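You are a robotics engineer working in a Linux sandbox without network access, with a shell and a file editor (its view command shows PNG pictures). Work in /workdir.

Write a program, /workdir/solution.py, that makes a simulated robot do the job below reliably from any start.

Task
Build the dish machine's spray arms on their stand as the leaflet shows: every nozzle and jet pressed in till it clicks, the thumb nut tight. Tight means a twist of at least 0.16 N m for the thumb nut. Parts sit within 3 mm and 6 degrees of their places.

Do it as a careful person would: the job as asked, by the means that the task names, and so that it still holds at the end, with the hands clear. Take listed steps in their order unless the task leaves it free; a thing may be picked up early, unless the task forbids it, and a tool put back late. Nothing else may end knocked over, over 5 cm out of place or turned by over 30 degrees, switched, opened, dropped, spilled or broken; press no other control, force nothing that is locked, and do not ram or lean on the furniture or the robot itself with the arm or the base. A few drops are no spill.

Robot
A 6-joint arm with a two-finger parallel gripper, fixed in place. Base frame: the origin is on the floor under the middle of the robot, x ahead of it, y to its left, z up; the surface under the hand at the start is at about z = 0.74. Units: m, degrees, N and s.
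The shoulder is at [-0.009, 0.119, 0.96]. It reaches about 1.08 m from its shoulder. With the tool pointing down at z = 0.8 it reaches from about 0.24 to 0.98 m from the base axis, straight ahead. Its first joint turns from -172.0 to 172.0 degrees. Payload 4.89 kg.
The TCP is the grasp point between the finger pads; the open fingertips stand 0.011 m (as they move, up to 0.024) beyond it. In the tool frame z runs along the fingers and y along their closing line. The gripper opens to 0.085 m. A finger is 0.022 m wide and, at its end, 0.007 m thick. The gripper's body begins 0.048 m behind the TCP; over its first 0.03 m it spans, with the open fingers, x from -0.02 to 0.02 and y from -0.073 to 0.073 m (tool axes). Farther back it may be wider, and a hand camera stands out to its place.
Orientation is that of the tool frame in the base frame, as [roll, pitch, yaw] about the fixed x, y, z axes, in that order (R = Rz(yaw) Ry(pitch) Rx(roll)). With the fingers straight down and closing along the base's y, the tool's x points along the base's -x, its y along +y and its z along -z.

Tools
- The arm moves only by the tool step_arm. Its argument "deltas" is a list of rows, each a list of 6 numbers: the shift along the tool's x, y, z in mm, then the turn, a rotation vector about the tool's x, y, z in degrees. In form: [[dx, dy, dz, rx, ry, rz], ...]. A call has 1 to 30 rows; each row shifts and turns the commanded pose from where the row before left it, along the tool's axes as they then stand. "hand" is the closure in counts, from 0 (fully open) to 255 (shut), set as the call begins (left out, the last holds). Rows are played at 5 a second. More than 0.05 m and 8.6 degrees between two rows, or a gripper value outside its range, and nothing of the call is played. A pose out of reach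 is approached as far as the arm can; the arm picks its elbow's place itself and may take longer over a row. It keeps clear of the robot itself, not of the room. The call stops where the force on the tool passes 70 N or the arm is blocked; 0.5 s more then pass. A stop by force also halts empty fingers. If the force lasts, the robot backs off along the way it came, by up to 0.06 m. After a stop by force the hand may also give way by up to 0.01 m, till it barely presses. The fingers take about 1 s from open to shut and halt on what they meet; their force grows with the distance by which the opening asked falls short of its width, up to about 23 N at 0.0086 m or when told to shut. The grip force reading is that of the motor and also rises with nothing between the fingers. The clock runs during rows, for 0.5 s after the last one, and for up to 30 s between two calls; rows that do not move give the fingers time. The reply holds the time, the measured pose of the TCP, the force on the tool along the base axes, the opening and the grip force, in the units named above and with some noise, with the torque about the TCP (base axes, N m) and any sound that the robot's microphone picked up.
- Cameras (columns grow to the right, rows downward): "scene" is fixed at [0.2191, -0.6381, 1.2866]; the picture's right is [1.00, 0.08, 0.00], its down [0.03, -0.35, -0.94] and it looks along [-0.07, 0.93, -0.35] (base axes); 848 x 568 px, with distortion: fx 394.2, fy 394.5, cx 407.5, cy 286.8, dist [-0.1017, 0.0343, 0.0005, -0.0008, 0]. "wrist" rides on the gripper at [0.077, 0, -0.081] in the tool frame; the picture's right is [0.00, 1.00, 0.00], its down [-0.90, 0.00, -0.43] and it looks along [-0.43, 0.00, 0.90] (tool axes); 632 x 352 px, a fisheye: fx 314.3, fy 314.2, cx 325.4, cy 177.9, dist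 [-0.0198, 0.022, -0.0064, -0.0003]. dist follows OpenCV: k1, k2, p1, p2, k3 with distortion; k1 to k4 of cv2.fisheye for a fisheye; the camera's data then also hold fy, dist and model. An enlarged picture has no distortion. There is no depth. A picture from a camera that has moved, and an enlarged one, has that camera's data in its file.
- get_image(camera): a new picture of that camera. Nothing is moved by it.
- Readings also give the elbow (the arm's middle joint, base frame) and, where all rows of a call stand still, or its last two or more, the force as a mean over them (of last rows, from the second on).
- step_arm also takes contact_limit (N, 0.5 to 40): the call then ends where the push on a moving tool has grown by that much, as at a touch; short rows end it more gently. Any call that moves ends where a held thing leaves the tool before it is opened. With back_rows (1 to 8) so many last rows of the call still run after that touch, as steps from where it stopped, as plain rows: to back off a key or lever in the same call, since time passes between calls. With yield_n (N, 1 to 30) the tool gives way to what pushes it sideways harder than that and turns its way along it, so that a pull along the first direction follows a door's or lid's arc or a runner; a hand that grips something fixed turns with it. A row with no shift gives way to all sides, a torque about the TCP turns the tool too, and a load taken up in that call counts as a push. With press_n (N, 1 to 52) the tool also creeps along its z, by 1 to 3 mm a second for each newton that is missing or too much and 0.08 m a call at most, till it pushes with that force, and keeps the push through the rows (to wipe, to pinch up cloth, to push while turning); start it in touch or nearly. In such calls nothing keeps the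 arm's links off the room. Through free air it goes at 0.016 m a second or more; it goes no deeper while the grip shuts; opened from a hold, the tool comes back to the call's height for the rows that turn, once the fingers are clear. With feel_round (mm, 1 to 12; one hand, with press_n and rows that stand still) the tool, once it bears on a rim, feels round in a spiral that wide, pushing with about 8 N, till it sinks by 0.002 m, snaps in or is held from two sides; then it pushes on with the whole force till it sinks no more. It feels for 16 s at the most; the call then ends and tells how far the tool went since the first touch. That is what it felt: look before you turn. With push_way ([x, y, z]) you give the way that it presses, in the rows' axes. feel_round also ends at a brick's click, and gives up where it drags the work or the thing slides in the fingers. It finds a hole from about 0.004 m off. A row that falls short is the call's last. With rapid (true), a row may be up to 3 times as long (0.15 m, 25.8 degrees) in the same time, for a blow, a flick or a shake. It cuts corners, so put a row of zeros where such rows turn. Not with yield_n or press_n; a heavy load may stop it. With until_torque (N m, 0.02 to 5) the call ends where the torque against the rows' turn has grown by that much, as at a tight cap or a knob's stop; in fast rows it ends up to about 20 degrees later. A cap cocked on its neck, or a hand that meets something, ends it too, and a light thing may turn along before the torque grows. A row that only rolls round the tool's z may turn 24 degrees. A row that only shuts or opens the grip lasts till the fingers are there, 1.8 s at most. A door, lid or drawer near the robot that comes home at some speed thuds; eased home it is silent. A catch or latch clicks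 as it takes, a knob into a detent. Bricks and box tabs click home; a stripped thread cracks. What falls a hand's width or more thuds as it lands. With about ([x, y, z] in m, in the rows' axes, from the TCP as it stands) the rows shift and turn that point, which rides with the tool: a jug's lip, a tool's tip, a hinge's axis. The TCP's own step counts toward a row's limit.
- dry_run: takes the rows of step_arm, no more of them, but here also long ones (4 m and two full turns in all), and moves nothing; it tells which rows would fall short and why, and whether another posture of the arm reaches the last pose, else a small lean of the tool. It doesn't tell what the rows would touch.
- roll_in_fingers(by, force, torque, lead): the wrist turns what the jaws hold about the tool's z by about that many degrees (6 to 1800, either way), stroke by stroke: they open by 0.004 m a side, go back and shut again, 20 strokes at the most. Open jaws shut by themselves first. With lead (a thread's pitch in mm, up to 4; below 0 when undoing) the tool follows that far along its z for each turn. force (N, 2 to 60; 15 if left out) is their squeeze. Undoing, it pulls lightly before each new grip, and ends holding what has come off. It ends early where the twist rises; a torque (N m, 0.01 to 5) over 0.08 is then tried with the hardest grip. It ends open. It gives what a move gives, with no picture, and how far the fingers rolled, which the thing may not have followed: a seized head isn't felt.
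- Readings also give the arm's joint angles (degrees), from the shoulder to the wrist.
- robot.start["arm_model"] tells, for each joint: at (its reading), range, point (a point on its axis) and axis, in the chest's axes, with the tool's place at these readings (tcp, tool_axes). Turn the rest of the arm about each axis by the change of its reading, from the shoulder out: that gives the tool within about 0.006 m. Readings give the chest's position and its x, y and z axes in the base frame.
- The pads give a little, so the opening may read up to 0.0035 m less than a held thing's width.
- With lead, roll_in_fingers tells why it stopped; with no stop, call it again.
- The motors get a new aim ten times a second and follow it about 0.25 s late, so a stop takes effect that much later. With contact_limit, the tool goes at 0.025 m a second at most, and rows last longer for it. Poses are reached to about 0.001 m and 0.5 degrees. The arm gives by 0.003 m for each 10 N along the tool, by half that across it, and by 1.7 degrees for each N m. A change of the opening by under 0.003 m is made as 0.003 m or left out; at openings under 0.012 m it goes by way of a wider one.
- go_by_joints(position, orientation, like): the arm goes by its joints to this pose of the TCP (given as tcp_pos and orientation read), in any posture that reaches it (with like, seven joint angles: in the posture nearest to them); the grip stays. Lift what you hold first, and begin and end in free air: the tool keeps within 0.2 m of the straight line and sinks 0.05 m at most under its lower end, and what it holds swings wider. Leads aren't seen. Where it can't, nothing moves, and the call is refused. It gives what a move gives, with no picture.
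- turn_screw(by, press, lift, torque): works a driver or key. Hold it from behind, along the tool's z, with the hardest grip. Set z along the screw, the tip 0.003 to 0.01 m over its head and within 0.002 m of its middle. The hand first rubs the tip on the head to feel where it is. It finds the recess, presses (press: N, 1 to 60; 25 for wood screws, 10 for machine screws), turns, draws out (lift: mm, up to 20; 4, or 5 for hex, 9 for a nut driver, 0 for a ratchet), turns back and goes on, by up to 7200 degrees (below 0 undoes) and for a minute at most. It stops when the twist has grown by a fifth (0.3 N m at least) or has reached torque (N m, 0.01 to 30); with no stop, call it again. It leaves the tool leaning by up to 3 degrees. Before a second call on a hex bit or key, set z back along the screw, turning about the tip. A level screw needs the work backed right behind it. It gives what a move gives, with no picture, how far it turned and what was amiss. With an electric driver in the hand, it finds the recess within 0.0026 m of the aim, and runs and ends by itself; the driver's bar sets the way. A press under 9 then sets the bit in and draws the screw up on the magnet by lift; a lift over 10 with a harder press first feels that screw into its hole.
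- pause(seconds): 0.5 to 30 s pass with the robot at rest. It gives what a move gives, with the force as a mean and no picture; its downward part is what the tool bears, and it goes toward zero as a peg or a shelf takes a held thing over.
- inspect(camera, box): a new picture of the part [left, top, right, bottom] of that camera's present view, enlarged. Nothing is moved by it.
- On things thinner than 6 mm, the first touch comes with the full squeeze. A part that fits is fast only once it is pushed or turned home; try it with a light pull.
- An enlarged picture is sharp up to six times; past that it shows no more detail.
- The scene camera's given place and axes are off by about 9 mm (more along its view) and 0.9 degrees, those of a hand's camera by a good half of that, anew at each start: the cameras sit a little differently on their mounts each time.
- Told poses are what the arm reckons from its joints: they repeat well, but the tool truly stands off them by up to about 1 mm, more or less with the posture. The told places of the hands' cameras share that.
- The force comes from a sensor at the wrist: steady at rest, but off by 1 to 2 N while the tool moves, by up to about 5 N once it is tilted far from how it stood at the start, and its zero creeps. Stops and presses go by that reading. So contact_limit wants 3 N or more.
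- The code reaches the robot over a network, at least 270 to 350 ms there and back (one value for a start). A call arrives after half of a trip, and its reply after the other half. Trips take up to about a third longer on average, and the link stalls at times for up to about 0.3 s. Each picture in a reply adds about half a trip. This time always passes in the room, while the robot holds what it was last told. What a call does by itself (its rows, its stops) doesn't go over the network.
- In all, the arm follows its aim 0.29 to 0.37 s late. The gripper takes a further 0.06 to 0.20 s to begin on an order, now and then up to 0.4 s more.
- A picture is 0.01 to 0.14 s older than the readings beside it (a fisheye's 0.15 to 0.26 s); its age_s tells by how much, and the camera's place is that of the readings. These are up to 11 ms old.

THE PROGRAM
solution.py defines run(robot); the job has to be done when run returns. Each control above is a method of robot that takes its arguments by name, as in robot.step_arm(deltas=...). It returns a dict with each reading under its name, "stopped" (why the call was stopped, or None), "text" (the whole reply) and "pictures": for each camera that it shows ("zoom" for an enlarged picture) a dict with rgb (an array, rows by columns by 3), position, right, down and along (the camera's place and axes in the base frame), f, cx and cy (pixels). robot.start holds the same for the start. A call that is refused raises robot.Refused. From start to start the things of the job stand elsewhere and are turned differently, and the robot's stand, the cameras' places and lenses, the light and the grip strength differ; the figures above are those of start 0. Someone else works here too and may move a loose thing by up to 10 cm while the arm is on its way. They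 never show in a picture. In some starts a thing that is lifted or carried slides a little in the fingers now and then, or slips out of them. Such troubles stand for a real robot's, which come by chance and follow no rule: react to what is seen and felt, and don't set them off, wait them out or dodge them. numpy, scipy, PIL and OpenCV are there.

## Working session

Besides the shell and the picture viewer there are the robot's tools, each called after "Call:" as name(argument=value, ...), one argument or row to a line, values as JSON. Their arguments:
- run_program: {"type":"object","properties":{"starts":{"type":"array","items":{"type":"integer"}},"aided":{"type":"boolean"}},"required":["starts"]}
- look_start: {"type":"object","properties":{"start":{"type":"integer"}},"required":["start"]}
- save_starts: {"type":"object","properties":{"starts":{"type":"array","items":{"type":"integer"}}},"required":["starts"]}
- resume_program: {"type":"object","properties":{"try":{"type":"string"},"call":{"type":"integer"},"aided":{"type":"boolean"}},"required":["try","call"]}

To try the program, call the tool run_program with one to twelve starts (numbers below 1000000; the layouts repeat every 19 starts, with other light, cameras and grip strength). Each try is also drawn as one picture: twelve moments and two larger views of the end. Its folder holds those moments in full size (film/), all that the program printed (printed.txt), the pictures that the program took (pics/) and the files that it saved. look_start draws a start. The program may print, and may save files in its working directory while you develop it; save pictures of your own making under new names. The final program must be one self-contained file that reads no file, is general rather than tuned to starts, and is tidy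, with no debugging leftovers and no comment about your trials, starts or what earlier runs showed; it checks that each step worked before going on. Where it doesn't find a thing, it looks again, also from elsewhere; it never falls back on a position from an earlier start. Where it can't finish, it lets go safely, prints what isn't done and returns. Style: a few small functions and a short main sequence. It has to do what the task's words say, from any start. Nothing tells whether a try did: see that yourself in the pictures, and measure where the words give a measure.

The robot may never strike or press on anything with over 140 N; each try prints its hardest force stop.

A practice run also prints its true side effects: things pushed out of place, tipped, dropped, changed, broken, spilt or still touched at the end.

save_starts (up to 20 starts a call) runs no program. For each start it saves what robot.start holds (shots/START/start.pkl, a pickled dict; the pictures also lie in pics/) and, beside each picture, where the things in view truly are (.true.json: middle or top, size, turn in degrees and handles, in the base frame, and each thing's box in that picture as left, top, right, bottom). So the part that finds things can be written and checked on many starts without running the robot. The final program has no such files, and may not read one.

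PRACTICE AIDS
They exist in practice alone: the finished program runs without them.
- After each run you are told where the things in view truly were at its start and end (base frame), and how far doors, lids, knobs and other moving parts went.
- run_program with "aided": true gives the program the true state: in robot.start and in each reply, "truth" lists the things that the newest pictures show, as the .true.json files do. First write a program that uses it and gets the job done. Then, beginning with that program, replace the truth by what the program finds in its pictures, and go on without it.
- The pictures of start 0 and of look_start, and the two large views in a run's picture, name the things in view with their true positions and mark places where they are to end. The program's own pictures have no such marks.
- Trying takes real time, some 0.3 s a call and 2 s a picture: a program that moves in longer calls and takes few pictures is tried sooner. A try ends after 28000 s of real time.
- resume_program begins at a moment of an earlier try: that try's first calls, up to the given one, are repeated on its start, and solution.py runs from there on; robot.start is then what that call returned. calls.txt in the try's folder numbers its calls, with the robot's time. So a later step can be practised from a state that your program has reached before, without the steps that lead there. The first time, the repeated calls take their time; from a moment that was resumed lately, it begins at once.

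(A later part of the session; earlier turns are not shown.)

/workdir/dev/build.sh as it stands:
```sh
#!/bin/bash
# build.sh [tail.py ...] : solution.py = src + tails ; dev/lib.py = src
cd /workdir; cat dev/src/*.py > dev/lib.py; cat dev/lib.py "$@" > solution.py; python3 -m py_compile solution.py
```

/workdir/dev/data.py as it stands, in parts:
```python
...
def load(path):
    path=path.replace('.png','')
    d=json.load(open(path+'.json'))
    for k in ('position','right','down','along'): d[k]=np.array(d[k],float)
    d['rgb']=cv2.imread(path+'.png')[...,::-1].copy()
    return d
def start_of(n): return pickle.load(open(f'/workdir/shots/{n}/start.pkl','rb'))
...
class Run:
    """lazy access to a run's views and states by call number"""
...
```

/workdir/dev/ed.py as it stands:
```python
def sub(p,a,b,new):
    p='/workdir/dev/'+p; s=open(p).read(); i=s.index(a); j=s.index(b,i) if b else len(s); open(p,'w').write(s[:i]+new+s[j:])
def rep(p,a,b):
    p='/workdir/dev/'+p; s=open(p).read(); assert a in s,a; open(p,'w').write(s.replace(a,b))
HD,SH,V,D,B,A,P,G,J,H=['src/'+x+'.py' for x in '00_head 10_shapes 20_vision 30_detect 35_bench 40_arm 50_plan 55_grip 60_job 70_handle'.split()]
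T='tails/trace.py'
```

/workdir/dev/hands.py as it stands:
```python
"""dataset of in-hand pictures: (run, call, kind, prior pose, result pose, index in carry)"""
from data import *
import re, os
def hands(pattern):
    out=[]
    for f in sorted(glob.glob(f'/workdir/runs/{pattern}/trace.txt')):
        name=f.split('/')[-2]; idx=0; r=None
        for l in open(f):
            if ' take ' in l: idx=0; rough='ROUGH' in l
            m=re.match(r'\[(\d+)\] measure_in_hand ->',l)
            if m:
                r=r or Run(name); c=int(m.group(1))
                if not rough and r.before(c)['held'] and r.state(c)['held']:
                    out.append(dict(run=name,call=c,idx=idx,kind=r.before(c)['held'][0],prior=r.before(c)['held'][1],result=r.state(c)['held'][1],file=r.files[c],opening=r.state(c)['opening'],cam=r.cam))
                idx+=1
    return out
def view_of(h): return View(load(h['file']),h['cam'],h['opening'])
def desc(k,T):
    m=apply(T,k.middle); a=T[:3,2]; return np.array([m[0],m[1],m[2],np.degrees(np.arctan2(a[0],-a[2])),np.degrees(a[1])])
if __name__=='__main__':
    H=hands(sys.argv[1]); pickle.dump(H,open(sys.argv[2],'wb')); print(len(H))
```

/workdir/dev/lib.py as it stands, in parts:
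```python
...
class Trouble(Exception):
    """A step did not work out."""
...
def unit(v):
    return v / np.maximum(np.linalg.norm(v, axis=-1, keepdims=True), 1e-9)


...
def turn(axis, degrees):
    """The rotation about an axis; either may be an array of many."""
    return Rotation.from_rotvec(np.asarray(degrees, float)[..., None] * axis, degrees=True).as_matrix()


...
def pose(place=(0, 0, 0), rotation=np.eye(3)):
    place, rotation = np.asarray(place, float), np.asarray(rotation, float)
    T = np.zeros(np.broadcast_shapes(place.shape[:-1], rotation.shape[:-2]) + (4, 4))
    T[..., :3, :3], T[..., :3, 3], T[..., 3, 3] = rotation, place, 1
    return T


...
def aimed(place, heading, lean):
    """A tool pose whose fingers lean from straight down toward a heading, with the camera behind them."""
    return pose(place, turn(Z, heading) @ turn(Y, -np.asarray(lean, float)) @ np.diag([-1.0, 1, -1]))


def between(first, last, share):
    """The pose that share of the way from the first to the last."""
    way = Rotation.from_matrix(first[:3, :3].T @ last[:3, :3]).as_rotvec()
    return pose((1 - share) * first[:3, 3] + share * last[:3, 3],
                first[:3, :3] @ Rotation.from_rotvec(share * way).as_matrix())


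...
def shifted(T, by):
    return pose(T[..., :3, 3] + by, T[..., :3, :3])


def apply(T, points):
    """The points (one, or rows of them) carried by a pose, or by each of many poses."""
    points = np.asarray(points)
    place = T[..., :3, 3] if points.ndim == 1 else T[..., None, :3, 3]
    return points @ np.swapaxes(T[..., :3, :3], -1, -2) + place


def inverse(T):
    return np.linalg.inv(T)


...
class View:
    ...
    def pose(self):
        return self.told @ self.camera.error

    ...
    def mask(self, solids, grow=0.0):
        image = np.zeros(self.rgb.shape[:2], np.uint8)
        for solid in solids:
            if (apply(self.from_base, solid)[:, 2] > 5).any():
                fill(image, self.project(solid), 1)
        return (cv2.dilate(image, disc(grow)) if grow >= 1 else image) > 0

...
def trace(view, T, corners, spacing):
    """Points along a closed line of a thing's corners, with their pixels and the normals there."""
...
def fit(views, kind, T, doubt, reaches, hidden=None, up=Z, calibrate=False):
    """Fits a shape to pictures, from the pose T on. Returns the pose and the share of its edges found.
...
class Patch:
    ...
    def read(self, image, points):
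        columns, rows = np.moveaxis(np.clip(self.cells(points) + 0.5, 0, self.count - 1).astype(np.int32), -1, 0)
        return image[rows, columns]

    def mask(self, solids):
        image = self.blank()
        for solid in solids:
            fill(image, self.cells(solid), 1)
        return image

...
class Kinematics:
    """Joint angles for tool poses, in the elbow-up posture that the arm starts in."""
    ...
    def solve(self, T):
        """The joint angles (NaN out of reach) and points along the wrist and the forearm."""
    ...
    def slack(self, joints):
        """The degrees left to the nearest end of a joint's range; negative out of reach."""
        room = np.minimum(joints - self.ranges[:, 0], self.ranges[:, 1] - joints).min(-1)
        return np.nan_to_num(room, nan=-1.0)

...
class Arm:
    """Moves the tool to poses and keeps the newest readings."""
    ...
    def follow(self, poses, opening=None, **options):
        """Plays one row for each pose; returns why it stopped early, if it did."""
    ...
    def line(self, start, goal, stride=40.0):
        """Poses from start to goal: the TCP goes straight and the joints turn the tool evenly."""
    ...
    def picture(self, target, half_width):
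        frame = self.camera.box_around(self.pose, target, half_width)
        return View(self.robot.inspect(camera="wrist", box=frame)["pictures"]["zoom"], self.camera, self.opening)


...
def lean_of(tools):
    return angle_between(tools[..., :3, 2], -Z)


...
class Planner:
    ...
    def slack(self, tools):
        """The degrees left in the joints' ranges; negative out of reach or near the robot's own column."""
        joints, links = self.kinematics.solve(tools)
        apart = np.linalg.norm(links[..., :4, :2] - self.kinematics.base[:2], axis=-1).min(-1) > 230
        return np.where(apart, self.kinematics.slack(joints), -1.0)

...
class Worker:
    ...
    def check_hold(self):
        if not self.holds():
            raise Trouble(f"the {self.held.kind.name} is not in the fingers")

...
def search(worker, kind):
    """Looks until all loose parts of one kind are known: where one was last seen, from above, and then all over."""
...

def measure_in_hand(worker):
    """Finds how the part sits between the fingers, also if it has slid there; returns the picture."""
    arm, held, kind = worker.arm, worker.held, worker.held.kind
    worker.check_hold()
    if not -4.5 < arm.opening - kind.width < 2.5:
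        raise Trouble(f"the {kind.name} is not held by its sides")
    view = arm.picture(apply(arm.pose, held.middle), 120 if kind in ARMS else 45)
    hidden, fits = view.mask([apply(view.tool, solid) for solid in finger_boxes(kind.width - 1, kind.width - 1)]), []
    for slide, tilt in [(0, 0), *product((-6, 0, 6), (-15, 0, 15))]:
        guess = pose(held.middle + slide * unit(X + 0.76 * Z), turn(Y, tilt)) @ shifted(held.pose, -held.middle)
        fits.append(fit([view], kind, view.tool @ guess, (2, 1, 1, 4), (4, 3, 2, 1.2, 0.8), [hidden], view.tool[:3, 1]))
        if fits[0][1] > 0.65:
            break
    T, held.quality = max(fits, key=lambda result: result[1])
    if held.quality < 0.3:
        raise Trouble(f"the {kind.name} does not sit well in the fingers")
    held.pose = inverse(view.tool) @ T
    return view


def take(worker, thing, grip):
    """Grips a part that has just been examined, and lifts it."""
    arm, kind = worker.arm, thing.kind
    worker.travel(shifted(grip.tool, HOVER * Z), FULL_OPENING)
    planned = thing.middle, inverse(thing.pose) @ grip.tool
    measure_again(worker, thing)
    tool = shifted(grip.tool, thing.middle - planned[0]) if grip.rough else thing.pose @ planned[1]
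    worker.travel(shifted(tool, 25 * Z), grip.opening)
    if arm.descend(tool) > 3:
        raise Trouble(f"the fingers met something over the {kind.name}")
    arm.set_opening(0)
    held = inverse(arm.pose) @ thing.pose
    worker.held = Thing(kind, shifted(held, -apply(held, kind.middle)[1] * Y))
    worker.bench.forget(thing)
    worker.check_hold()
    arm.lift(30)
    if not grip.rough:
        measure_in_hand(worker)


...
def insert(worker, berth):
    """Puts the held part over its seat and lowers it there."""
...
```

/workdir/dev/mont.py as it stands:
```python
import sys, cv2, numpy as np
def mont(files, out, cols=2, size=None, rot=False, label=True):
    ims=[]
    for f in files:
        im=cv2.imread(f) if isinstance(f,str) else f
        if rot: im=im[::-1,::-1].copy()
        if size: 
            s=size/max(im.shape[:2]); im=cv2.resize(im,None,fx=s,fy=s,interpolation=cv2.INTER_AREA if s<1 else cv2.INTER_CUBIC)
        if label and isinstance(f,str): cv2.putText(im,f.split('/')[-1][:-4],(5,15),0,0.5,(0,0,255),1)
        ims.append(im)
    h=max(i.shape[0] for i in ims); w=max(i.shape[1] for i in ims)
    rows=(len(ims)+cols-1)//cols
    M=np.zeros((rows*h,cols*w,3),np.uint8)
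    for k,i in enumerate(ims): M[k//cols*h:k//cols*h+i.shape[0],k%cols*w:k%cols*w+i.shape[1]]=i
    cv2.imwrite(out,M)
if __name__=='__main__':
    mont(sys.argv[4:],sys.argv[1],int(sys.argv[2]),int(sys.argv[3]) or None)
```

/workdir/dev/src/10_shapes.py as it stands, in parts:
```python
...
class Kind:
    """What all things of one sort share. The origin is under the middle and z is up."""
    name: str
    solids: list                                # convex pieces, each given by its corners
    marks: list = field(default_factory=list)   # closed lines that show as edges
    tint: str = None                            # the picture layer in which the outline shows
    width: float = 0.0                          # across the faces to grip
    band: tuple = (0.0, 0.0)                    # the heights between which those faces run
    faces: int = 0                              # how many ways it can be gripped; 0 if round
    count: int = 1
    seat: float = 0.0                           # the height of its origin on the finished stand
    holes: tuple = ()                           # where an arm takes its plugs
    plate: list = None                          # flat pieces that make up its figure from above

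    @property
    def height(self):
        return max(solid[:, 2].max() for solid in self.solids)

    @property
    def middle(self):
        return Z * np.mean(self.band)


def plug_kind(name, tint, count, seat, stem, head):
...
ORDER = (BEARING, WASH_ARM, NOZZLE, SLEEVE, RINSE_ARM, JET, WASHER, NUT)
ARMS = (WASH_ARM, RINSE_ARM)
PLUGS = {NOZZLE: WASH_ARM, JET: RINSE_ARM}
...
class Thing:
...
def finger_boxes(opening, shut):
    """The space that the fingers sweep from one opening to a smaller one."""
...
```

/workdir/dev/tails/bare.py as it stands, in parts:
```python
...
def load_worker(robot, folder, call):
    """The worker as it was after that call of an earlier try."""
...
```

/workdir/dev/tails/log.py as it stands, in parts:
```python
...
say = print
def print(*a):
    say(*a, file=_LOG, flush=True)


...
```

View /workdir/runs/026_start48/film.png

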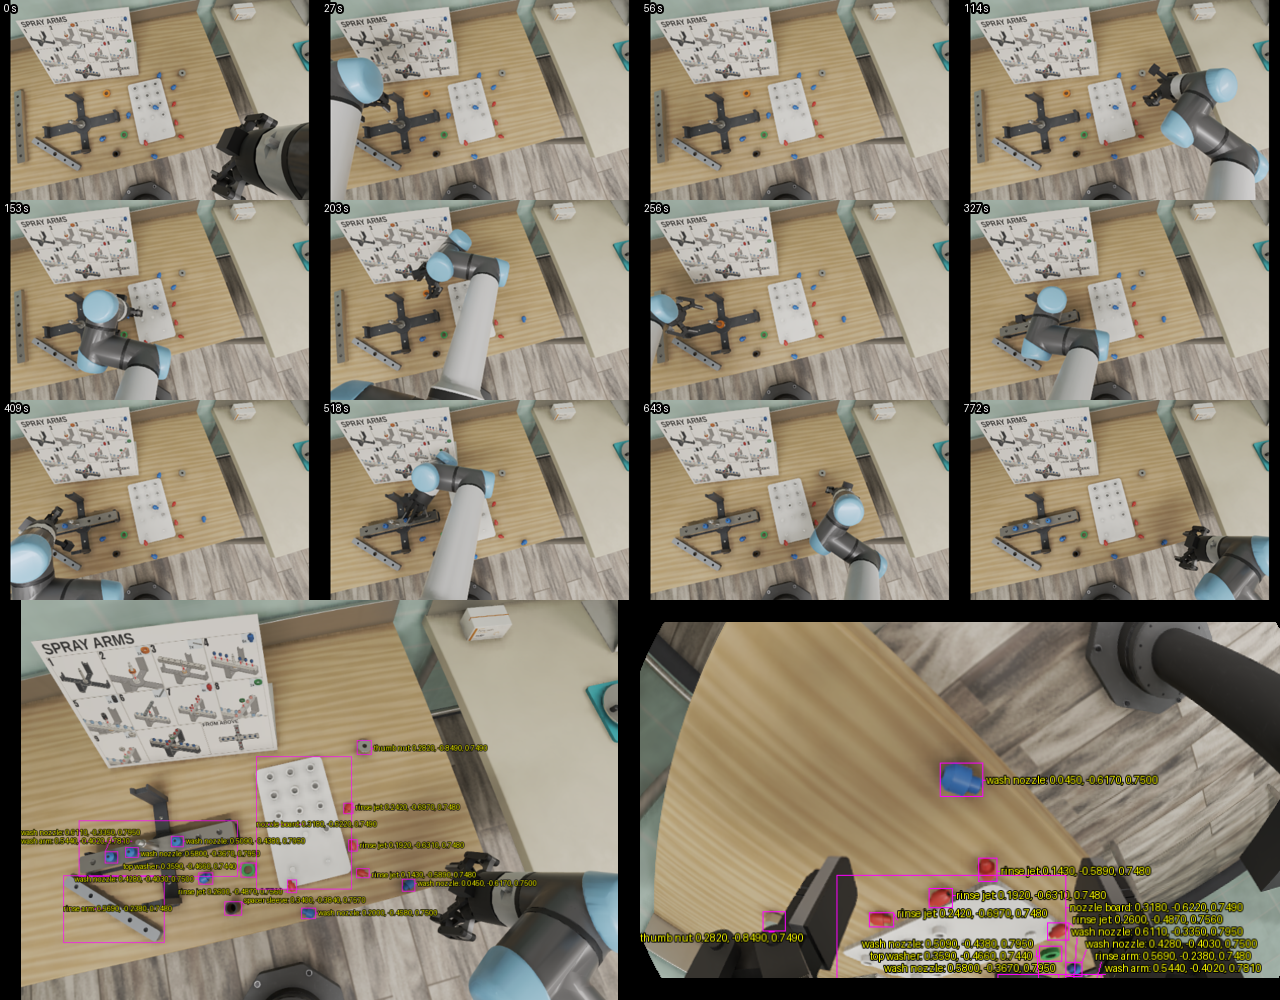

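```bash
cd /workdir/dev && cat > tails/exp.py <<'E'


def short(t):
    return " | ".join(l for l in t.split("\n") if not re.match(r"(clock|orientation|wrist_force|torque|gripper_|elbow|chest)", l))[:420]


def run(robot):
    w = load_worker(robot, "026_start48", 297)
    arm = w.arm
    say(short(robot.start["text"]))
    arm.aim = arm.pose

    def dry(T):
        poses = np.array([arm.pose, *arm.line(arm.pose, T, 100)])
        steps = inverse(poses[:-1]) @ poses[1:]
        rows = np.c_[steps[:, :3, 3], Rotation.from_matrix(steps[:, :3, :3]).as_rotvec(degrees=True)].tolist()
        return short(robot.dry_run(deltas=rows)["text"])
    say("up", dry(shifted(arm.pose, 30 * Z)))
    say("back", dry(pose((0, 0, 0), turn(Z, 10)) @ arm.pose))
    say("out", dry(shifted(arm.pose, -30 * Y)))
    arm.follow([shifted(arm.aim, 15 * Z), shifted(arm.aim, 30 * Z)])
    say("real up", short(arm.reading["text"]))
    arm.aim = arm.pose
    arm.follow(arm.line(arm.pose, pose((0, 0, 0), turn(Z, 10)) @ arm.pose))
    say("real back", short(arm.reading["text"]))
E
./build.sh dev/tails/log.py dev/tails/bare.py dev/tails/exp.py 2>&1 | tail -3; grep -n "_W\b\|_dump" tails/bare.py; ./build.sh dev/tails/log.py dev/tails/trace.py dev/tails/bare.py dev/tails/exp.py
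```

```text
29:    _W.append(w)
30:    _dump(w, "bench.pkl")
```

Call:
resume_program(
  try="026_start48",
  call=297,
)

```text
start 48: the program ran to its end; ended at 748 s after 5 calls; force stops 0; side effects: none; picture: runs/027_start48/film.png
truly, at the start (base frame, m): wash arm middle [0.796, -0.244, 0.751], turned 137.0 degrees; rinse arm middle [0.569, -0.238, 0.748], turned -175.0 degrees; thrust bearing middle [0.536, -0.58, 0.745], turned -66.0 degrees; spacer sleeve middle [0.34, -0.384, 0.757], turned -58.0 degrees; top washer middle [0.359, -0.466, 0.744], turned 71.0 degrees; wash nozzle middle [0.282, -0.767, 0.75], turned -106.0 degrees; wash nozzle middle [0.389, -0.547, 0.75], turned 24.0 degrees; wash nozzle middle [0.428, -0.403, 0.75], turned -30.0 degrees; wash nozzle middle [0.371, -0.785, 0.75], turned -75.0 degrees; wash nozzle middle [0.2, -0.458, 0.75], turned 11.0 degrees; wash nozzle middle [0.303, -0.64, 0.758], turned -80.0 degrees; rinse jet middle [0.242, -0.697, 0.748], turned 180.0 degrees; rinse jet middle [0.26, -0.487, 0.756], turned -127.0 degrees; rinse jet middle [0.143, -0.589, 0.748], turned -167.0 degrees; rinse jet middle [0.192, -0.631, 0.748], turned -135.0 degrees; thumb nut middle [0.282, -0.849, 0.749], turned -105.0 degrees
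truly, at the end (base frame, m): wash arm middle [0.544, -0.402, 0.781], turned -135.0 degrees; rinse arm middle [0.569, -0.238, 0.748], turned -175.0 degrees; spacer sleeve middle [0.34, -0.384, 0.757], turned -58.0 degrees; top washer middle [0.359, -0.466, 0.744], turned 71.0 degrees; wash nozzle middle [0.58, -0.367, 0.795], turned 2.0 degrees; wash nozzle middle [0.045, -0.617, 0.75], turned -21.0 degrees; wash nozzle middle [0.428, -0.403, 0.75], turned -30.0 degrees; wash nozzle middle [0.611, -0.335, 0.795], turned 9.0 degrees; wash nozzle middle [0.2, -0.458, 0.75], turned 11.0 degrees; wash nozzle middle [0.509, -0.438, 0.795], turned -90.0 degrees; rinse jet middle [0.242, -0.697, 0.748], turned 180.0 degrees; rinse jet middle [0.26, -0.487, 0.756], turned -127.0 degrees; rinse jet middle [0.143, -0.589, 0.748], turned -167.0 degrees; rinse jet middle [0.192, -0.631, 0.748], turned -135.0 degrees; thumb nut middle [0.282, -0.849, 0.749], turned -105.0 degrees; nozzle board middle [0.318, -0.622, 0.749], turned -135.0 degrees
tcp_pos: [0.011, -0.6212, 0.863] | joint angles: [-111.2, 29.2, 0.0, 94.5, 115.1, 79.1, -116.5] | out of reach, approached as far as the arm can: row 8 (row 8: the arm would meet the robot's body; short by 0.021 m and 7.0 degrees) | joints allow a turn about the tool's z of: [290.0, -50.0]
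up would fall short: row 1 (row 1: the arm would meet the robot's body; short by 0.026 m and 0.0 degrees; no clear posture reaches the last pose from here; it does with the tool turned by [-1.0, 15.0, 1.0] degrees about the base axes)
back every row is in reach
out every row is in reach
real up tcp_pos: [0.0113, -0.6215, 0.8659] | joint angles: [-111.2, 29.0, 0.0, 94.4, 114.8, 79.2, -116.4] | out of reach, approached as far as the arm can: row 1 (row 1: the arm would meet the robot's body; short by 0.011 m and 0.0 degrees) | joints allow a turn about the tool's z of: [290.0, -50.0]
real back tcp_pos: [0.1188, -0.6089, 0.866] | joint angles: [-101.4, 27.6, 0.0, 96.6, 115.9, 79.6, -116.5] | joints allow a turn about the tool's z of: [290.0, -50.0]
```

```bash
cd /workdir/dev && cat > tails/exp.py <<'E'


def run(robot):
    arm = Arm(robot)

    def dry(poses):
        poses = np.array([arm.pose, *poses])
        steps = inverse(poses[:-1]) @ poses[1:]
        rows = np.c_[steps[:, :3, 3], Rotation.from_matrix(steps[:, :3, :3]).as_rotvec(degrees=True)].tolist()
        return robot.dry_run(deltas=rows)["text"]
    say("scene", np.round(robot.start["pictures"]["scene"]["position"], 2))
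    for sign in (-1, 1):
        line = []
        for r, z in product((500, 700, 900), (780, 900, 1140)):
            az = [sign * a for a in range(40, 150, 4)]
            poses = [aimed(turn(Z, a) @ X * r + Z * z, a, 0) for a in az]
            if arm.kinematics.slack(arm.kinematics.solve(poses[0])[0]) < 0:
                line.append("-")
                continue
            t = dry([between(arm.pose, poses[0], 0.5)] + poses)
            print(sign, r, z, t)
            m = re.search(r"row (\d+): ([^;)]*)", t)
            line.append(f"{az[int(m.group(1)) - 2]}{'B' if 'body' in m.group(2) else '?'}" if m else "ok")
        say(sign, line)
E
./build.sh dev/tails/log.py dev/tails/exp.py
```

```text
(no output)
```

Call:
run_program(
  starts=[48,13,0],
)

```text
start 48: the program ran to its end; ended at 6 s after 16 calls; force stops 0; side effects: none; picture: runs/028_start48/film.png
truly, at the start (base frame, m): wash arm middle [0.796, -0.244, 0.751], turned 137.0 degrees; rinse arm middle [0.569, -0.238, 0.748], turned -175.0 degrees; thrust bearing middle [0.536, -0.58, 0.745], turned -66.0 degrees; spacer sleeve middle [0.34, -0.384, 0.757], turned -58.0 degrees; top washer middle [0.359, -0.466, 0.744], turned 71.0 degrees; wash nozzle middle [0.282, -0.767, 0.75], turned -106.0 degrees; wash nozzle middle [0.389, -0.547, 0.75], turned 24.0 degrees; wash nozzle middle [0.428, -0.403, 0.75], turned -30.0 degrees; wash nozzle middle [0.371, -0.785, 0.75], turned -75.0 degrees; wash nozzle middle [0.2, -0.458, 0.75], turned 11.0 degrees; wash nozzle middle [0.303, -0.64, 0.758], turned -80.0 degrees; rinse jet middle [0.242, -0.697, 0.748], turned 180.0 degrees; rinse jet middle [0.26, -0.487, 0.756], turned -127.0 degrees; rinse jet middle [0.143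, -0.589, 0.748], turned -167.0 degrees; rinse jet middle [0.192, -0.631, 0.748], turned -135.0 degrees; thumb nut middle [0.282, -0.849, 0.749], turned -105.0 degrees
truly, at the end (base frame, m): wash arm middle [0.796, -0.244, 0.751], turned 137.0 degrees; rinse arm middle [0.569, -0.238, 0.748], turned -175.0 degrees; thrust bearing middle [0.536, -0.58, 0.745], turned -66.0 degrees; spacer sleeve middle [0.34, -0.384, 0.757], turned -58.0 degrees; top washer middle [0.359, -0.466, 0.744], turned 71.0 degrees; wash nozzle middle [0.282, -0.767, 0.75], turned -106.0 degrees; wash nozzle middle [0.389, -0.547, 0.75], turned 24.0 degrees; wash nozzle middle [0.428, -0.403, 0.75], turned -30.0 degrees; wash nozzle middle [0.371, -0.785, 0.75], turned -75.0 degrees; wash nozzle middle [0.2, -0.458, 0.75], turned 11.0 degrees; wash nozzle middle [0.303, -0.64, 0.758], turned -80.0 degrees; rinse jet middle [0.242, -0.697, 0.748], turned 180.0 degrees; rinse jet middle [0.26, -0.487, 0.756], turned -127.0 degrees; rinse jet middle [0.143, -0.589, 0.748], turned -167.0 degrees; rinse jet middle [0.192, -0.631, 0.748], turned -135.0 degrees; thumb nut middle [0.282, -0.849, 0.749], turned -105.0 degrees
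scene [ 0.2 -0.5  1.4]
-1 ['-88B', '-96B', '-96B', '-108B', '-100B', '-96B', '-120?', '-100?', '-']
1 ['40B', '140B', '136B', '132B', '132B', '132B', '120?', '100?', '-']

start 13: the program ran to its end; ended at 5 s after 16 calls; force stops 0; side effects: none; picture: runs/028_start13/film.png
truly, at the start (base frame, m): wash arm middle [0.286, 0.346, 0.751], turned -129.0 degrees; rinse arm middle [0.111, 0.453, 0.748], turned -97.0 degrees; thrust bearing middle [0.626, 0.201, 0.745], turned 10.0 degrees; spacer sleeve middle [0.784, -0.112, 0.757], turned 145.0 degrees; top washer middle [0.435, 0.01, 0.744], turned -149.0 degrees; wash nozzle middle [0.512, 0.15, 0.756], turned 67.0 degrees; wash nozzle middle [0.517, 0.041, 0.75], turned -7.0 degrees; wash nozzle middle [0.517, -0.123, 0.75], turned 124.0 degrees; wash nozzle middle [0.711, -0.164, 0.75], turned 28.0 degrees; wash nozzle middle [0.855, -0.056, 0.75], turned 177.0 degrees; wash nozzle middle [0.727, 0.158, 0.75], turned 60.0 degrees; rinse jet middle [0.502, -0.001, 0.748], turned -43.0 degrees; rinse jet middle [0.546, -0.016, 0.75], turned 135.0 degrees; rinse jet middle [0.708, 0.214, 0.748], turned -66.0 degrees; rinse jet middle [0.453, 0.073, 0.748], turned 22.0 degrees; thumb nut middle [0.902, 0.045, 0.749], turned 104.0 degrees
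truly, at the end (base frame, m): wash arm middle [0.286, 0.346, 0.751], turned -129.0 degrees; rinse arm middle [0.111, 0.453, 0.748], turned -97.0 degrees; thrust bearing middle [0.626, 0.201, 0.745], turned 10.0 degrees; spacer sleeve middle [0.784, -0.112, 0.757], turned 145.0 degrees; top washer middle [0.435, 0.01, 0.744], turned -149.0 degrees; wash nozzle middle [0.512, 0.15, 0.756], turned 67.0 degrees; wash nozzle middle [0.517, 0.041, 0.75], turned -7.0 degrees; wash nozzle middle [0.517, -0.123, 0.75], turned 124.0 degrees; wash nozzle middle [0.711, -0.164, 0.75], turned 28.0 degrees; wash nozzle middle [0.855, -0.056, 0.75], turned 177.0 degrees; wash nozzle middle [0.727, 0.158, 0.75], turned 60.0 degrees; rinse jet middle [0.502, -0.001, 0.748], turned -43.0 degrees; rinse jet middle [0.546, -0.016, 0.75], turned 135.0 degrees; rinse jet middle [0.708, 0.214, 0.748], turned -66.0 degrees; rinse jet middle [0.453, 0.073, 0.748], turned 22.0 degrees; thumb nut middle [0.902, 0.045, 0.749], turned 104.0 degrees
scene [0.4 0.6 1.3]
-1 ['-88B', '-96B', '-96B', '-108B', '-100B', '-96B', '-120?', '-100?', '-']
1 ['136B', '140B', '136B', '132B', '132B', '132B', '120?', '100?', '-']

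start 0: the program ran to its end; ended at 5 s after 16 calls; force stops 0; side effects: none; picture: runs/028_start0/film.png
truly, at the start (base frame, m): wash arm middle [0.582, 0.525, 0.751], turned -16.0 degrees; rinse arm middle [0.269, 0.591, 0.748], turned -135.0 degrees; thrust bearing middle [0.547, 0.293, 0.748], turned 2.0 degrees; spacer sleeve middle [0.813, 0.435, 0.757], turned 3.0 degrees; top washer middle [0.587, 0.135, 0.744], turned -27.0 degrees; wash nozzle middle [0.742, 0.285, 0.75], turned 115.0 degrees; wash nozzle middle [0.788, -0.046, 0.75], turned 56.0 degrees; wash nozzle middle [0.83, 0.009, 0.75], turned 51.0 degrees; wash nozzle middle [0.903, 0.276, 0.75], turned -95.0 degrees; wash nozzle middle [0.64, 0.152, 0.75], turned -23.0 degrees; wash nozzle middle [0.756, 0.245, 0.75], turned -70.0 degrees; rinse jet middle [0.723, 0.03, 0.756], turned 62.0 degrees; rinse jet middle [0.704, 0.355, 0.748], turned -150.0 degrees; rinse jet middle [0.849, 0.082, 0.756], turned 56.0 degrees; rinse jet middle [0.812, 0.133, 0.756], turned -140.0 degrees; thumb nut middle [0.919, 0.017, 0.749], turned -94.0 degrees
truly, at the end (base frame, m): wash arm middle [0.582, 0.525, 0.751], turned -16.0 degrees; rinse arm middle [0.269, 0.591, 0.748], turned -135.0 degrees; thrust bearing middle [0.547, 0.293, 0.748], turned 2.0 degrees; spacer sleeve middle [0.813, 0.435, 0.757], turned 3.0 degrees; top washer middle [0.587, 0.135, 0.744], turned -27.0 degrees; wash nozzle middle [0.742, 0.285, 0.75], turned 115.0 degrees; wash nozzle middle [0.788, -0.046, 0.75], turned 56.0 degrees; wash nozzle middle [0.83, 0.009, 0.75], turned 51.0 degrees; wash nozzle middle [0.903, 0.276, 0.75], turned -95.0 degrees; wash nozzle middle [0.64, 0.152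, 0.75], turned -23.0 degrees; wash nozzle middle [0.756, 0.245, 0.75], turned -70.0 degrees; rinse jet middle [0.723, 0.03, 0.756], turned 62.0 degrees; rinse jet middle [0.704, 0.355, 0.748], turned -150.0 degrees; rinse jet middle [0.849, 0.082, 0.756], turned 56.0 degrees; rinse jet middle [0.812, 0.133, 0.756], turned -140.0 degrees; thumb nut middle [0.919, 0.017, 0.749], turned -94.0 degrees
scene [ 0.2 -0.6  1.3]
-1 ['-88B', '-96B', '-96B', '-108B', '-100B', '-96B', '-120?', '-100?', '-']
1 ['136B', '140B', '136B', '132B', '132B', '132B', '120?', '100?', '-']
```

```bash
cd /workdir/dev
cat > /tmp/a.py <<'E'
from data import *
import re
k=Kinematics(start_of(0)); print(k.base,k.offset)
for (r,z),a,b in zip(product((500,700),(780,900,1140)),(-88,-96,-96,-108,-100,-96),(136,140,136,132,132,132)):
    print(r,z,*[k.solve(aimed(turn(Z,x)@X*r+Z*z,x,0))[0][:3] for x in (a+4,a,b-4)])
for f in sorted(glob.glob('/workdir/runs/02[56]_*/trace.txt')):
    L=open(f).read().split('\n'); r=None; n=0
    for i,l in enumerate(L):
        if 'did not get' in l and '48' not in f and n<3:
            n+=1; r=r or Run(f.split('/')[-2]); c=max(int(m.group(1)) for x in L[:i] for m in [re.match(r' *\[(\d+)\]',x)] if m)
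            print(f.split('/')[-2],c,L[i-1][:90],l[16:])
            for cc in range(c,c+4):
                if cc in r.states: T=r.states[cc]['aim']; print('    ',cc,T[:3,3],'lean %.0f'%lean_of(T),r.kin.solve(T)[0])
E
python3 -c "import sys; sys.path.insert(0,'.'); exec(open('/tmp/a.py').read())"; cat ../runs/02[56]_*/trace.txt | grep "^Trying" | sort | uniq -c | sort -rn
```

```text
[ 59.8   0.1 960. ] 134.01875
500 780 [-106.5   23.   124.1] [-110.3   23.4  123.4] [122.4  27.1 116.7]
500 900 [-114.2   10.1  116.9] [-117.9   10.7  116.3] [126.1  14.9 110.8]
500 1140 [-114.2   -0.6   91. ] [-117.9   -0.    90.4] [122.4   4.4  85.8]
700 780 [-119.4   44.2   84. ] [-123.2   44.6   83.2] [121.2  46.6  79.4]
700 900 [-111.7   34.7   80.6] [-115.6   35.2   79.8] [121.2  38.4  74.2]
700 1140 [-107.8   28.5   54.3] [-111.7   29.2   53.3] [121.2  34.5  45. ]
025_start11 491      text: joints allow a turn about the tool's z of: [140.0, -200.0] | heard: thud | stop get there (stopped in row 15: the held thing left the tool; the commanded pose is now the measured one)
     491 [553.9 118.4 887.9] lean 56 [-15.5  31.9  92.4  73.2  62.4  30.2]
     492 [553.9 118.4 887.9] lean 56 [-15.5  31.9  92.4  73.2  62.4  30.2]
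     493 [554.  118.2 917.6] lean 56 [-15.6  29.8  90.7  69.3  62.3  30.1]
026_start42 584 [584] hole_shift -> [ 0.5 -0.7  0. ]  the arm did not get there (None).
     584 [423.9 296.8 843.9] lean 45 [  34.6   26.6  144.7  210.4  113.4 -153.6]
     585 [424.1 297.1 836.7] lean 45 [  34.6   28.1  144.5  211.8  113.4 -153.6]
     586 [425.  295.7 857.5] lean 43 [  34.    22.1  144.4  204.4  112.6 -153.7]
026_start42 1255 [1255] hole_shift -> [ 0.3 -0.9  0. ]  the arm did not get there (None).
     1255 [424.9 296.9 844.4] lean 44 [  34.2   25.9  144.6  209.3  112.7 -153.7]
     1256 [424.6 298.3 838.2] lean 45 [  34.4   28.   144.6  212.1  112.9 -153.4]
     1257 [425.8 295.7 857.3] lean 43 [  33.8   22.3  144.4  204.8  112.3 -153.7]
     91 Trying again, as the spacer sleeve is no longer there.
     21 Trying again, as the rinse arm is not down on its seat.
     12 Trying again, as the wash nozzle is no longer there.
     11 Trying again, as the arm did not get there (None).
      9 Trying again, as no loose wash nozzle was found.
      6 Trying again, as there is no room to grip the thumb nut.
      5 Trying again, as the wash nozzle is not on its seat.
      3 Trying again, as the wash nozzle is not where it was.
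      3 Trying again, as the wash nozzle cannot be put down the way it is held.
      1 Trying again, as the thumb nut is not on its seat.
      1 Trying again, as the thrust bearing is not where it was.
      1 Trying again, as the thrust bearing is no longer there.
      1 Trying again, as the spacer sleeve would not go in.
      1 Trying again, as the rinse jet is not where it was.
      1 Trying again, as the rinse jet is not in the fingers.
      1 Trying again, as the rinse jet is no longer there.
      1 Trying again, as the rinse jet cannot be put down the way it is held.
      1 Trying again, as the fingers met something over the wash nozzle.
```

```bash
cd /workdir && grep -B52 -A22 "sleeve would not go in" runs/026_start40/trace.txt | awk '!/sink/ || ++n<9 || n>38' | cut -c1-150
```

```text
[378] examine -> spacer sleeve [634.4 -98.9 754.6] tilt 89 q0.77
[378] take lean 44U cost 1.9 room 10 cover 23.5
[380] measure_again -> spacer sleeve [634.5 -98.9 754.3] tilt 89 q0.77
[385] measure_in_hand -> mid [ 2.   0.2 17.6] slant 40.5 skew -0.1 q1.00 w25.2
[387] measure_in_hand -> mid [ 2.2  0.2 18.1] slant 38.8 skew 0.1 q1.00 w25.2
[390] sink -> left 58.4 at [517.4 217.6] track [-0.7  0.4]
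[393] sink -> left 59.4 at [518.8 216.7] track [ 0.4 -0.3]
[396] sink -> left 59.3 at [518.8 217.3] track [ 0.2 -0.7]
[399] sink -> left 59.2 at [517.9 216.7] track [0.3 0.2]
[404] sink -> left 57.5 at [517.9 218.6] track [-0.5  0.1]
[407] sink -> left 58.6 at [517.  216.8] track [0.1 0.3]
[410] sink -> left 59.0 at [519.3 217.8] track [ 0.2 -0.4]
[413] sink -> left 59.3 at [517.9 215.9] track [-0.2  0.2]
[420] work_in -> False lean 39T off [ 0.4 -0.4 61.6] enough 5.0 F [-0.4 -0.9 -2.1]
[423] measure_in_hand -> mid [ 2.3  0.1 18.3] slant 38.1 skew 0.2 q1.00 w25.2
[455] work_in -> False lean 38T off [ 0.8 -0.6 61.7] enough 5.0 F [-4.3  2.1 -1.4]
[458] measure_in_hand -> mid [ 2.3  0.  18.2] slant 38.0 skew 0.4 q1.00 w25.2
[489] work_in -> False lean 38T off [-0.7  1.5 61.5] enough 5.0 F [-0.4 -1.2 -2. ]
[492] measure_in_hand -> mid [ 2.4 -0.  17.9] slant 37.6 skew 0.4 q0.99 w25.2
[519] sink -> left 59.5 at [518.7 216.7] track [-0.3  0.3]
[522] sink -> left 59.4 at [519. 218.] track [ 0.2 -0.7]
[523] work_in -> False lean 38T off [ 0.9  1.7 61.5] enough 5.0 F [-0.5 -0.9 -1.7]
Trying again, as the spacer sleeve would not go in.
[527] measure_in_hand -> mid [ 2.5  0.  17.8] slant 37.3 skew 0.3 q1.00 w25.2
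[531] lay_down -> [421.  594.5 757.9]
[533] height_over_seat -> spacer sleeve None
[537] examine -> spacer sleeve [424.  593.5 757.9] tilt 1 q0.85
[537] take lean 29T cost 0.1 room 10 cover 15.5
[539] measure_again -> spacer sleeve [424.  593.4 758. ] tilt 0 q0.85
[544] measure_in_hand -> mid [-1.5  0.1 22.4] slant 34.5 skew -0.2 q1.00 w25.6
[546] measure_in_hand -> mid [-1.2  0.1 23.2] slant 32.1 skew -0.1 q0.92 w25.6
[549] sink -> left 1.9 at [517.2 234.3] track [ 0.2 -0.2]
[549] work_in -> True lean 32T off [ 0.2 -0.2  1.9] enough 5.0 F [-0.5  0.4  1.1]
[553] height_over_seat -> spacer sleeve 0.7
[553] install -> DONE spacer sleeve t 1205 cpu 143
[555] examine -> rinse arm [222.1 583.1 748.9] tilt 0 q0.00
[555] take lean 30T cost 1.2 room 10 cover 13.5
[557] measure_again -> rinse arm [221.8 582.6 748.9] tilt 0 q0.00
[562] measure_in_hand -> mid [ 9.5  0.1 27.3] slant 29.8 skew 0.2 q0.72 w24.1
[564] measure_in_hand -> mid [ 9.3  0.  27.4] slant 29.8 skew 0.2 q0.54 w24.1
[566] sink -> left 0.8 at [524.8 242.1] track [0.4 0.4]
[566] work_in -> True lean 30T off [0.4 0.4 0.8] enough 5.0 F [-0.7  0.7  4.3]
[570] height_over_seat -> rinse arm 3.3
Trying again, as the rinse arm is not down on its seat.
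[573] height_over_seat -> rinse arm 1.7
```

```bash
cd /workdir/dev && python3 - <<'E'
from ed import *
rep(SH,'''    @property
    def middle(self):
        return Z * np.mean(self.band)
''','''    @property
    def middle(self):
        return Z * np.mean(self.band)

    @property
    def glossy(self):
        """The same shape, to be fitted to edges of any colour: near steel its sides lose their tint."""
        return replace(self, tint=self.tint and "log")
''')
sub(H,"def measure_in_hand","def take(",'''def fit_in_hand(view, held):
    """The pose of a held part in the tool's frame and its quality: as before, unless a slide explains it better."""
    kind, width = held.kind, held.kind.width - 1
    hidden = view.mask([apply(view.tool, solid) for solid in finger_boxes(width, width)])

    def refit(slide, tilt, doubt):
        guess = pose(held.middle + slide * unit(X + 0.76 * Z), turn(Y, tilt)) @ shifted(held.pose, -held.middle)
        T, quality = fit([view], kind.glossy, view.tool @ guess, doubt, (4, 3, 2, 1.2, 0.8), [hidden], view.tool[:3, 1])
        return inverse(view.tool) @ T, quality

    T, quality = refit(0, 0, (0.4, 1, 0.5, 0.1))
    moved = np.linalg.norm(apply(T, kind.middle) - held.middle) > 1.6
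    if quality > 0.8 and not moved:
        return T, quality
    slid = max((refit(slide, tilt, (3, 1, 1, 5)) for slide, tilt in product((0, -6, 6), (0, -15, 15))),
               key=lambda result: round(result[1], 2))
    return slid if slid[1] > quality + (-0.02 if moved else 0.1) else (T, quality)


def measure_in_hand(worker):
    """Finds how the part sits between the fingers; returns the picture."""
    arm, held, kind = worker.arm, worker.held, worker.held.kind
    worker.check_hold()
    if not -4.5 < arm.opening - kind.width < 2.5:
        raise Trouble(f"the {kind.name} is not held by its sides")
    view = arm.picture(apply(arm.pose, held.middle), 120 if kind in ARMS else 45)
    T, held.quality = fit_in_hand(view, held)
    if held.quality < 0.4:
        raise Trouble(f"the {kind.name} does not sit well in the fingers")
    held.pose = T
    return view


''')
E
./build.sh; cat > t_hand.py <<'E'
from hands import *
H=pickle.load(open('/tmp/hands.pkl','rb'))
np.set_printoptions(precision=2); rng=np.random.default_rng(0)
for kind in ORDER:
    D=[];E=[];S=[]
    for i,h in enumerate(H[:-1]):
        if h['kind']==kind.name and h['idx']==0 and H[i+1]['idx']==1 and (kind not in PLUGS or (-20<desc(kind,h['prior'])[3]<75 and i%3==0)):
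            T,q=fit_in_hand(view_of(h),Thing(kind,h['prior'])); v=view_of(H[i+1]); T2,q2=fit_in_hand(v,Thing(kind,T))
            D.append(np.r_[desc(kind,T)-desc(kind,h['prior']),q]); E.append(np.r_[desc(kind,T2)-desc(kind,T),q2])
            m=apply(T2,kind.middle); a=rng.uniform(0,6.28); d=rng.uniform(1,5); P=pose(m+d*np.array([np.cos(a),0,np.sin(a)]),turn(Y,rng.uniform(-6,6)))@shifted(T2,-m)
            T3,q3=fit_in_hand(v,Thing(kind,P)); S.append(np.r_[desc(kind,T3)-desc(kind,T2),q3])
    print(kind.name,len(D))
    for n,A in (('first ',D),('second',E),('slid  ',S)): print('  ',n,'med',np.median(A,0),'std',np.std(A,0)[[0,2,3]],'max',np.abs(A).max(0)[[0,2,3]],'qmin',np.min(A,0)[-1].round(2))
E
time python3 t_hand.py
```

```text
thrust bearing 14
   first  med [-0.3   0.05 -0.45 -0.01 -0.02  1.  ] std [0.47 0.86 1.9 ] max [1.45 2.17 5.15] qmin 0.49
   second med [ 0.03  0.    0.04 -0.01 -0.01  0.97] std [0.24 0.32 0.02] max [0.56 0.74 0.06] qmin 0.72
   slid   med [ 0.09  0.01  0.07 -2.79 -0.11  0.97] std [0.41 0.65 2.67] max [ 1.03  1.74 10.05] qmin 0.75
wash arm 13
   first  med [-0.23  0.02 -0.57 -0.01  0.    0.74] std [0.34 0.25 0.03] max [1.14 0.96 0.06] qmin 0.64
   second med [-0.05  0.   -0.05  0.01  0.02  0.74] std [0.13 0.11 0.02] max [0.26 0.22 0.06] qmin 0.59
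   slid   med [ 0.02 -0.01 -0.03  0.05  0.06  0.73] std [0.11 0.18 0.13] max [0.38 0.59 0.48] qmin 0.59
wash nozzle 27
   first  med [ 0.4   0.08  0.01 -0.06 -0.1   1.  ] std [0.35 0.48 0.03] max [1.17 1.17 0.09] qmin 0.95
   second med [ 0.1   0.   -0.12 -0.06 -0.02  0.97] std [0.09 0.15 0.02] max [0.29 0.36 0.1 ] qmin 0.89
   slid   med [ 0.35  0.01 -0.33 -0.79 -0.05  0.95] std [0.77 1.39 1.7 ] max [2.26 4.13 5.54] qmin 0.81
spacer sleeve 12
   first  med [-0.07  0.16 -0.43  0.01 -0.01  0.99] std [0.54 0.44 0.03] max [1.13 1.58 0.08] qmin 0.81
   second med [ 0.15 -0.02 -0.19  0.    0.02  0.93] std [0.15 0.22 0.03] max [0.39 0.46 0.06] qmin 0.88
   slid   med [-0.99  0.03 -1.38  4.68 -0.06  0.95] std [1.48 1.18 5.52] max [ 3.02  2.9  15.03] qmin 0.82
rinse arm 10
   first  med [-0.16 -0.02 -0.51 -0.01 -0.02  0.76] std [0.15 0.21 0.02] max [0.48 0.78 0.03] qmin 0.52
   second med [-0.02  0.01 -0.22  0.   -0.01  0.66] std [0.08 0.07 0.01] max [0.24 0.32 0.02] qmin 0.5
   slid   med [ 0.28 -0.01 -0.42  0.22 -0.02  0.66] std [0.86 0.44 0.66] max [3.02 1.36 2.16] qmin 0.43
rinse jet 14
   first  med [-0.02  0.14 -0.06 -0.    0.02  0.95] std [0.29 0.32 0.03] max [0.61 0.85 0.06] qmin 0.8
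   second med [ 0.01 -0.   -0.03 -0.04 -0.07  0.96] std [0.13 0.16 0.03] max [0.23 0.25 0.08] qmin 0.83
   slid   med [ 0.27  0.   -0.26 -0.64 -0.01  0.95] std [1.15 1.3  1.7 ] max [2.98 2.77 4.94] qmin 0.88
top washer 10
   first  med [-0.09  0.01 -0.46  0.01 -0.07  0.99] std [0.24 0.71 2.41] max [0.48 1.79 8.06] qmin 0.9
   second med [-0.12  0.03  0.1   0.   -0.1   0.96] std [0.33 0.29 0.02] max [1.03 0.57 0.04] qmin 0.94
   slid   med [-0.15  0.03  0.04  1.06 -0.24  0.97] std [1.25 1.12 4.48] max [1.91 1.75 7.9 ] qmin 0.89
thumb nut 7
   first  med [-0.43  0.19 -0.18 -0.   -0.08  0.89] std [0.93 1.05 0.25] max [2.2  3.15 0.72] qmin 0.82
   second med [-0.05  0.    0.05 -0.02 -0.06  0.85] std [0.13 0.09 0.02] max [0.42 0.26 0.06] qmin 0.76
   slid   med [-0.42  0.    0.4   0.37 -0.1   0.89] std [1.28 1.4  0.66] max [2.69 2.92 1.23] qmin 0.77
real	0m44.674s
user	0m44.410s
sys	0m0.339s
```

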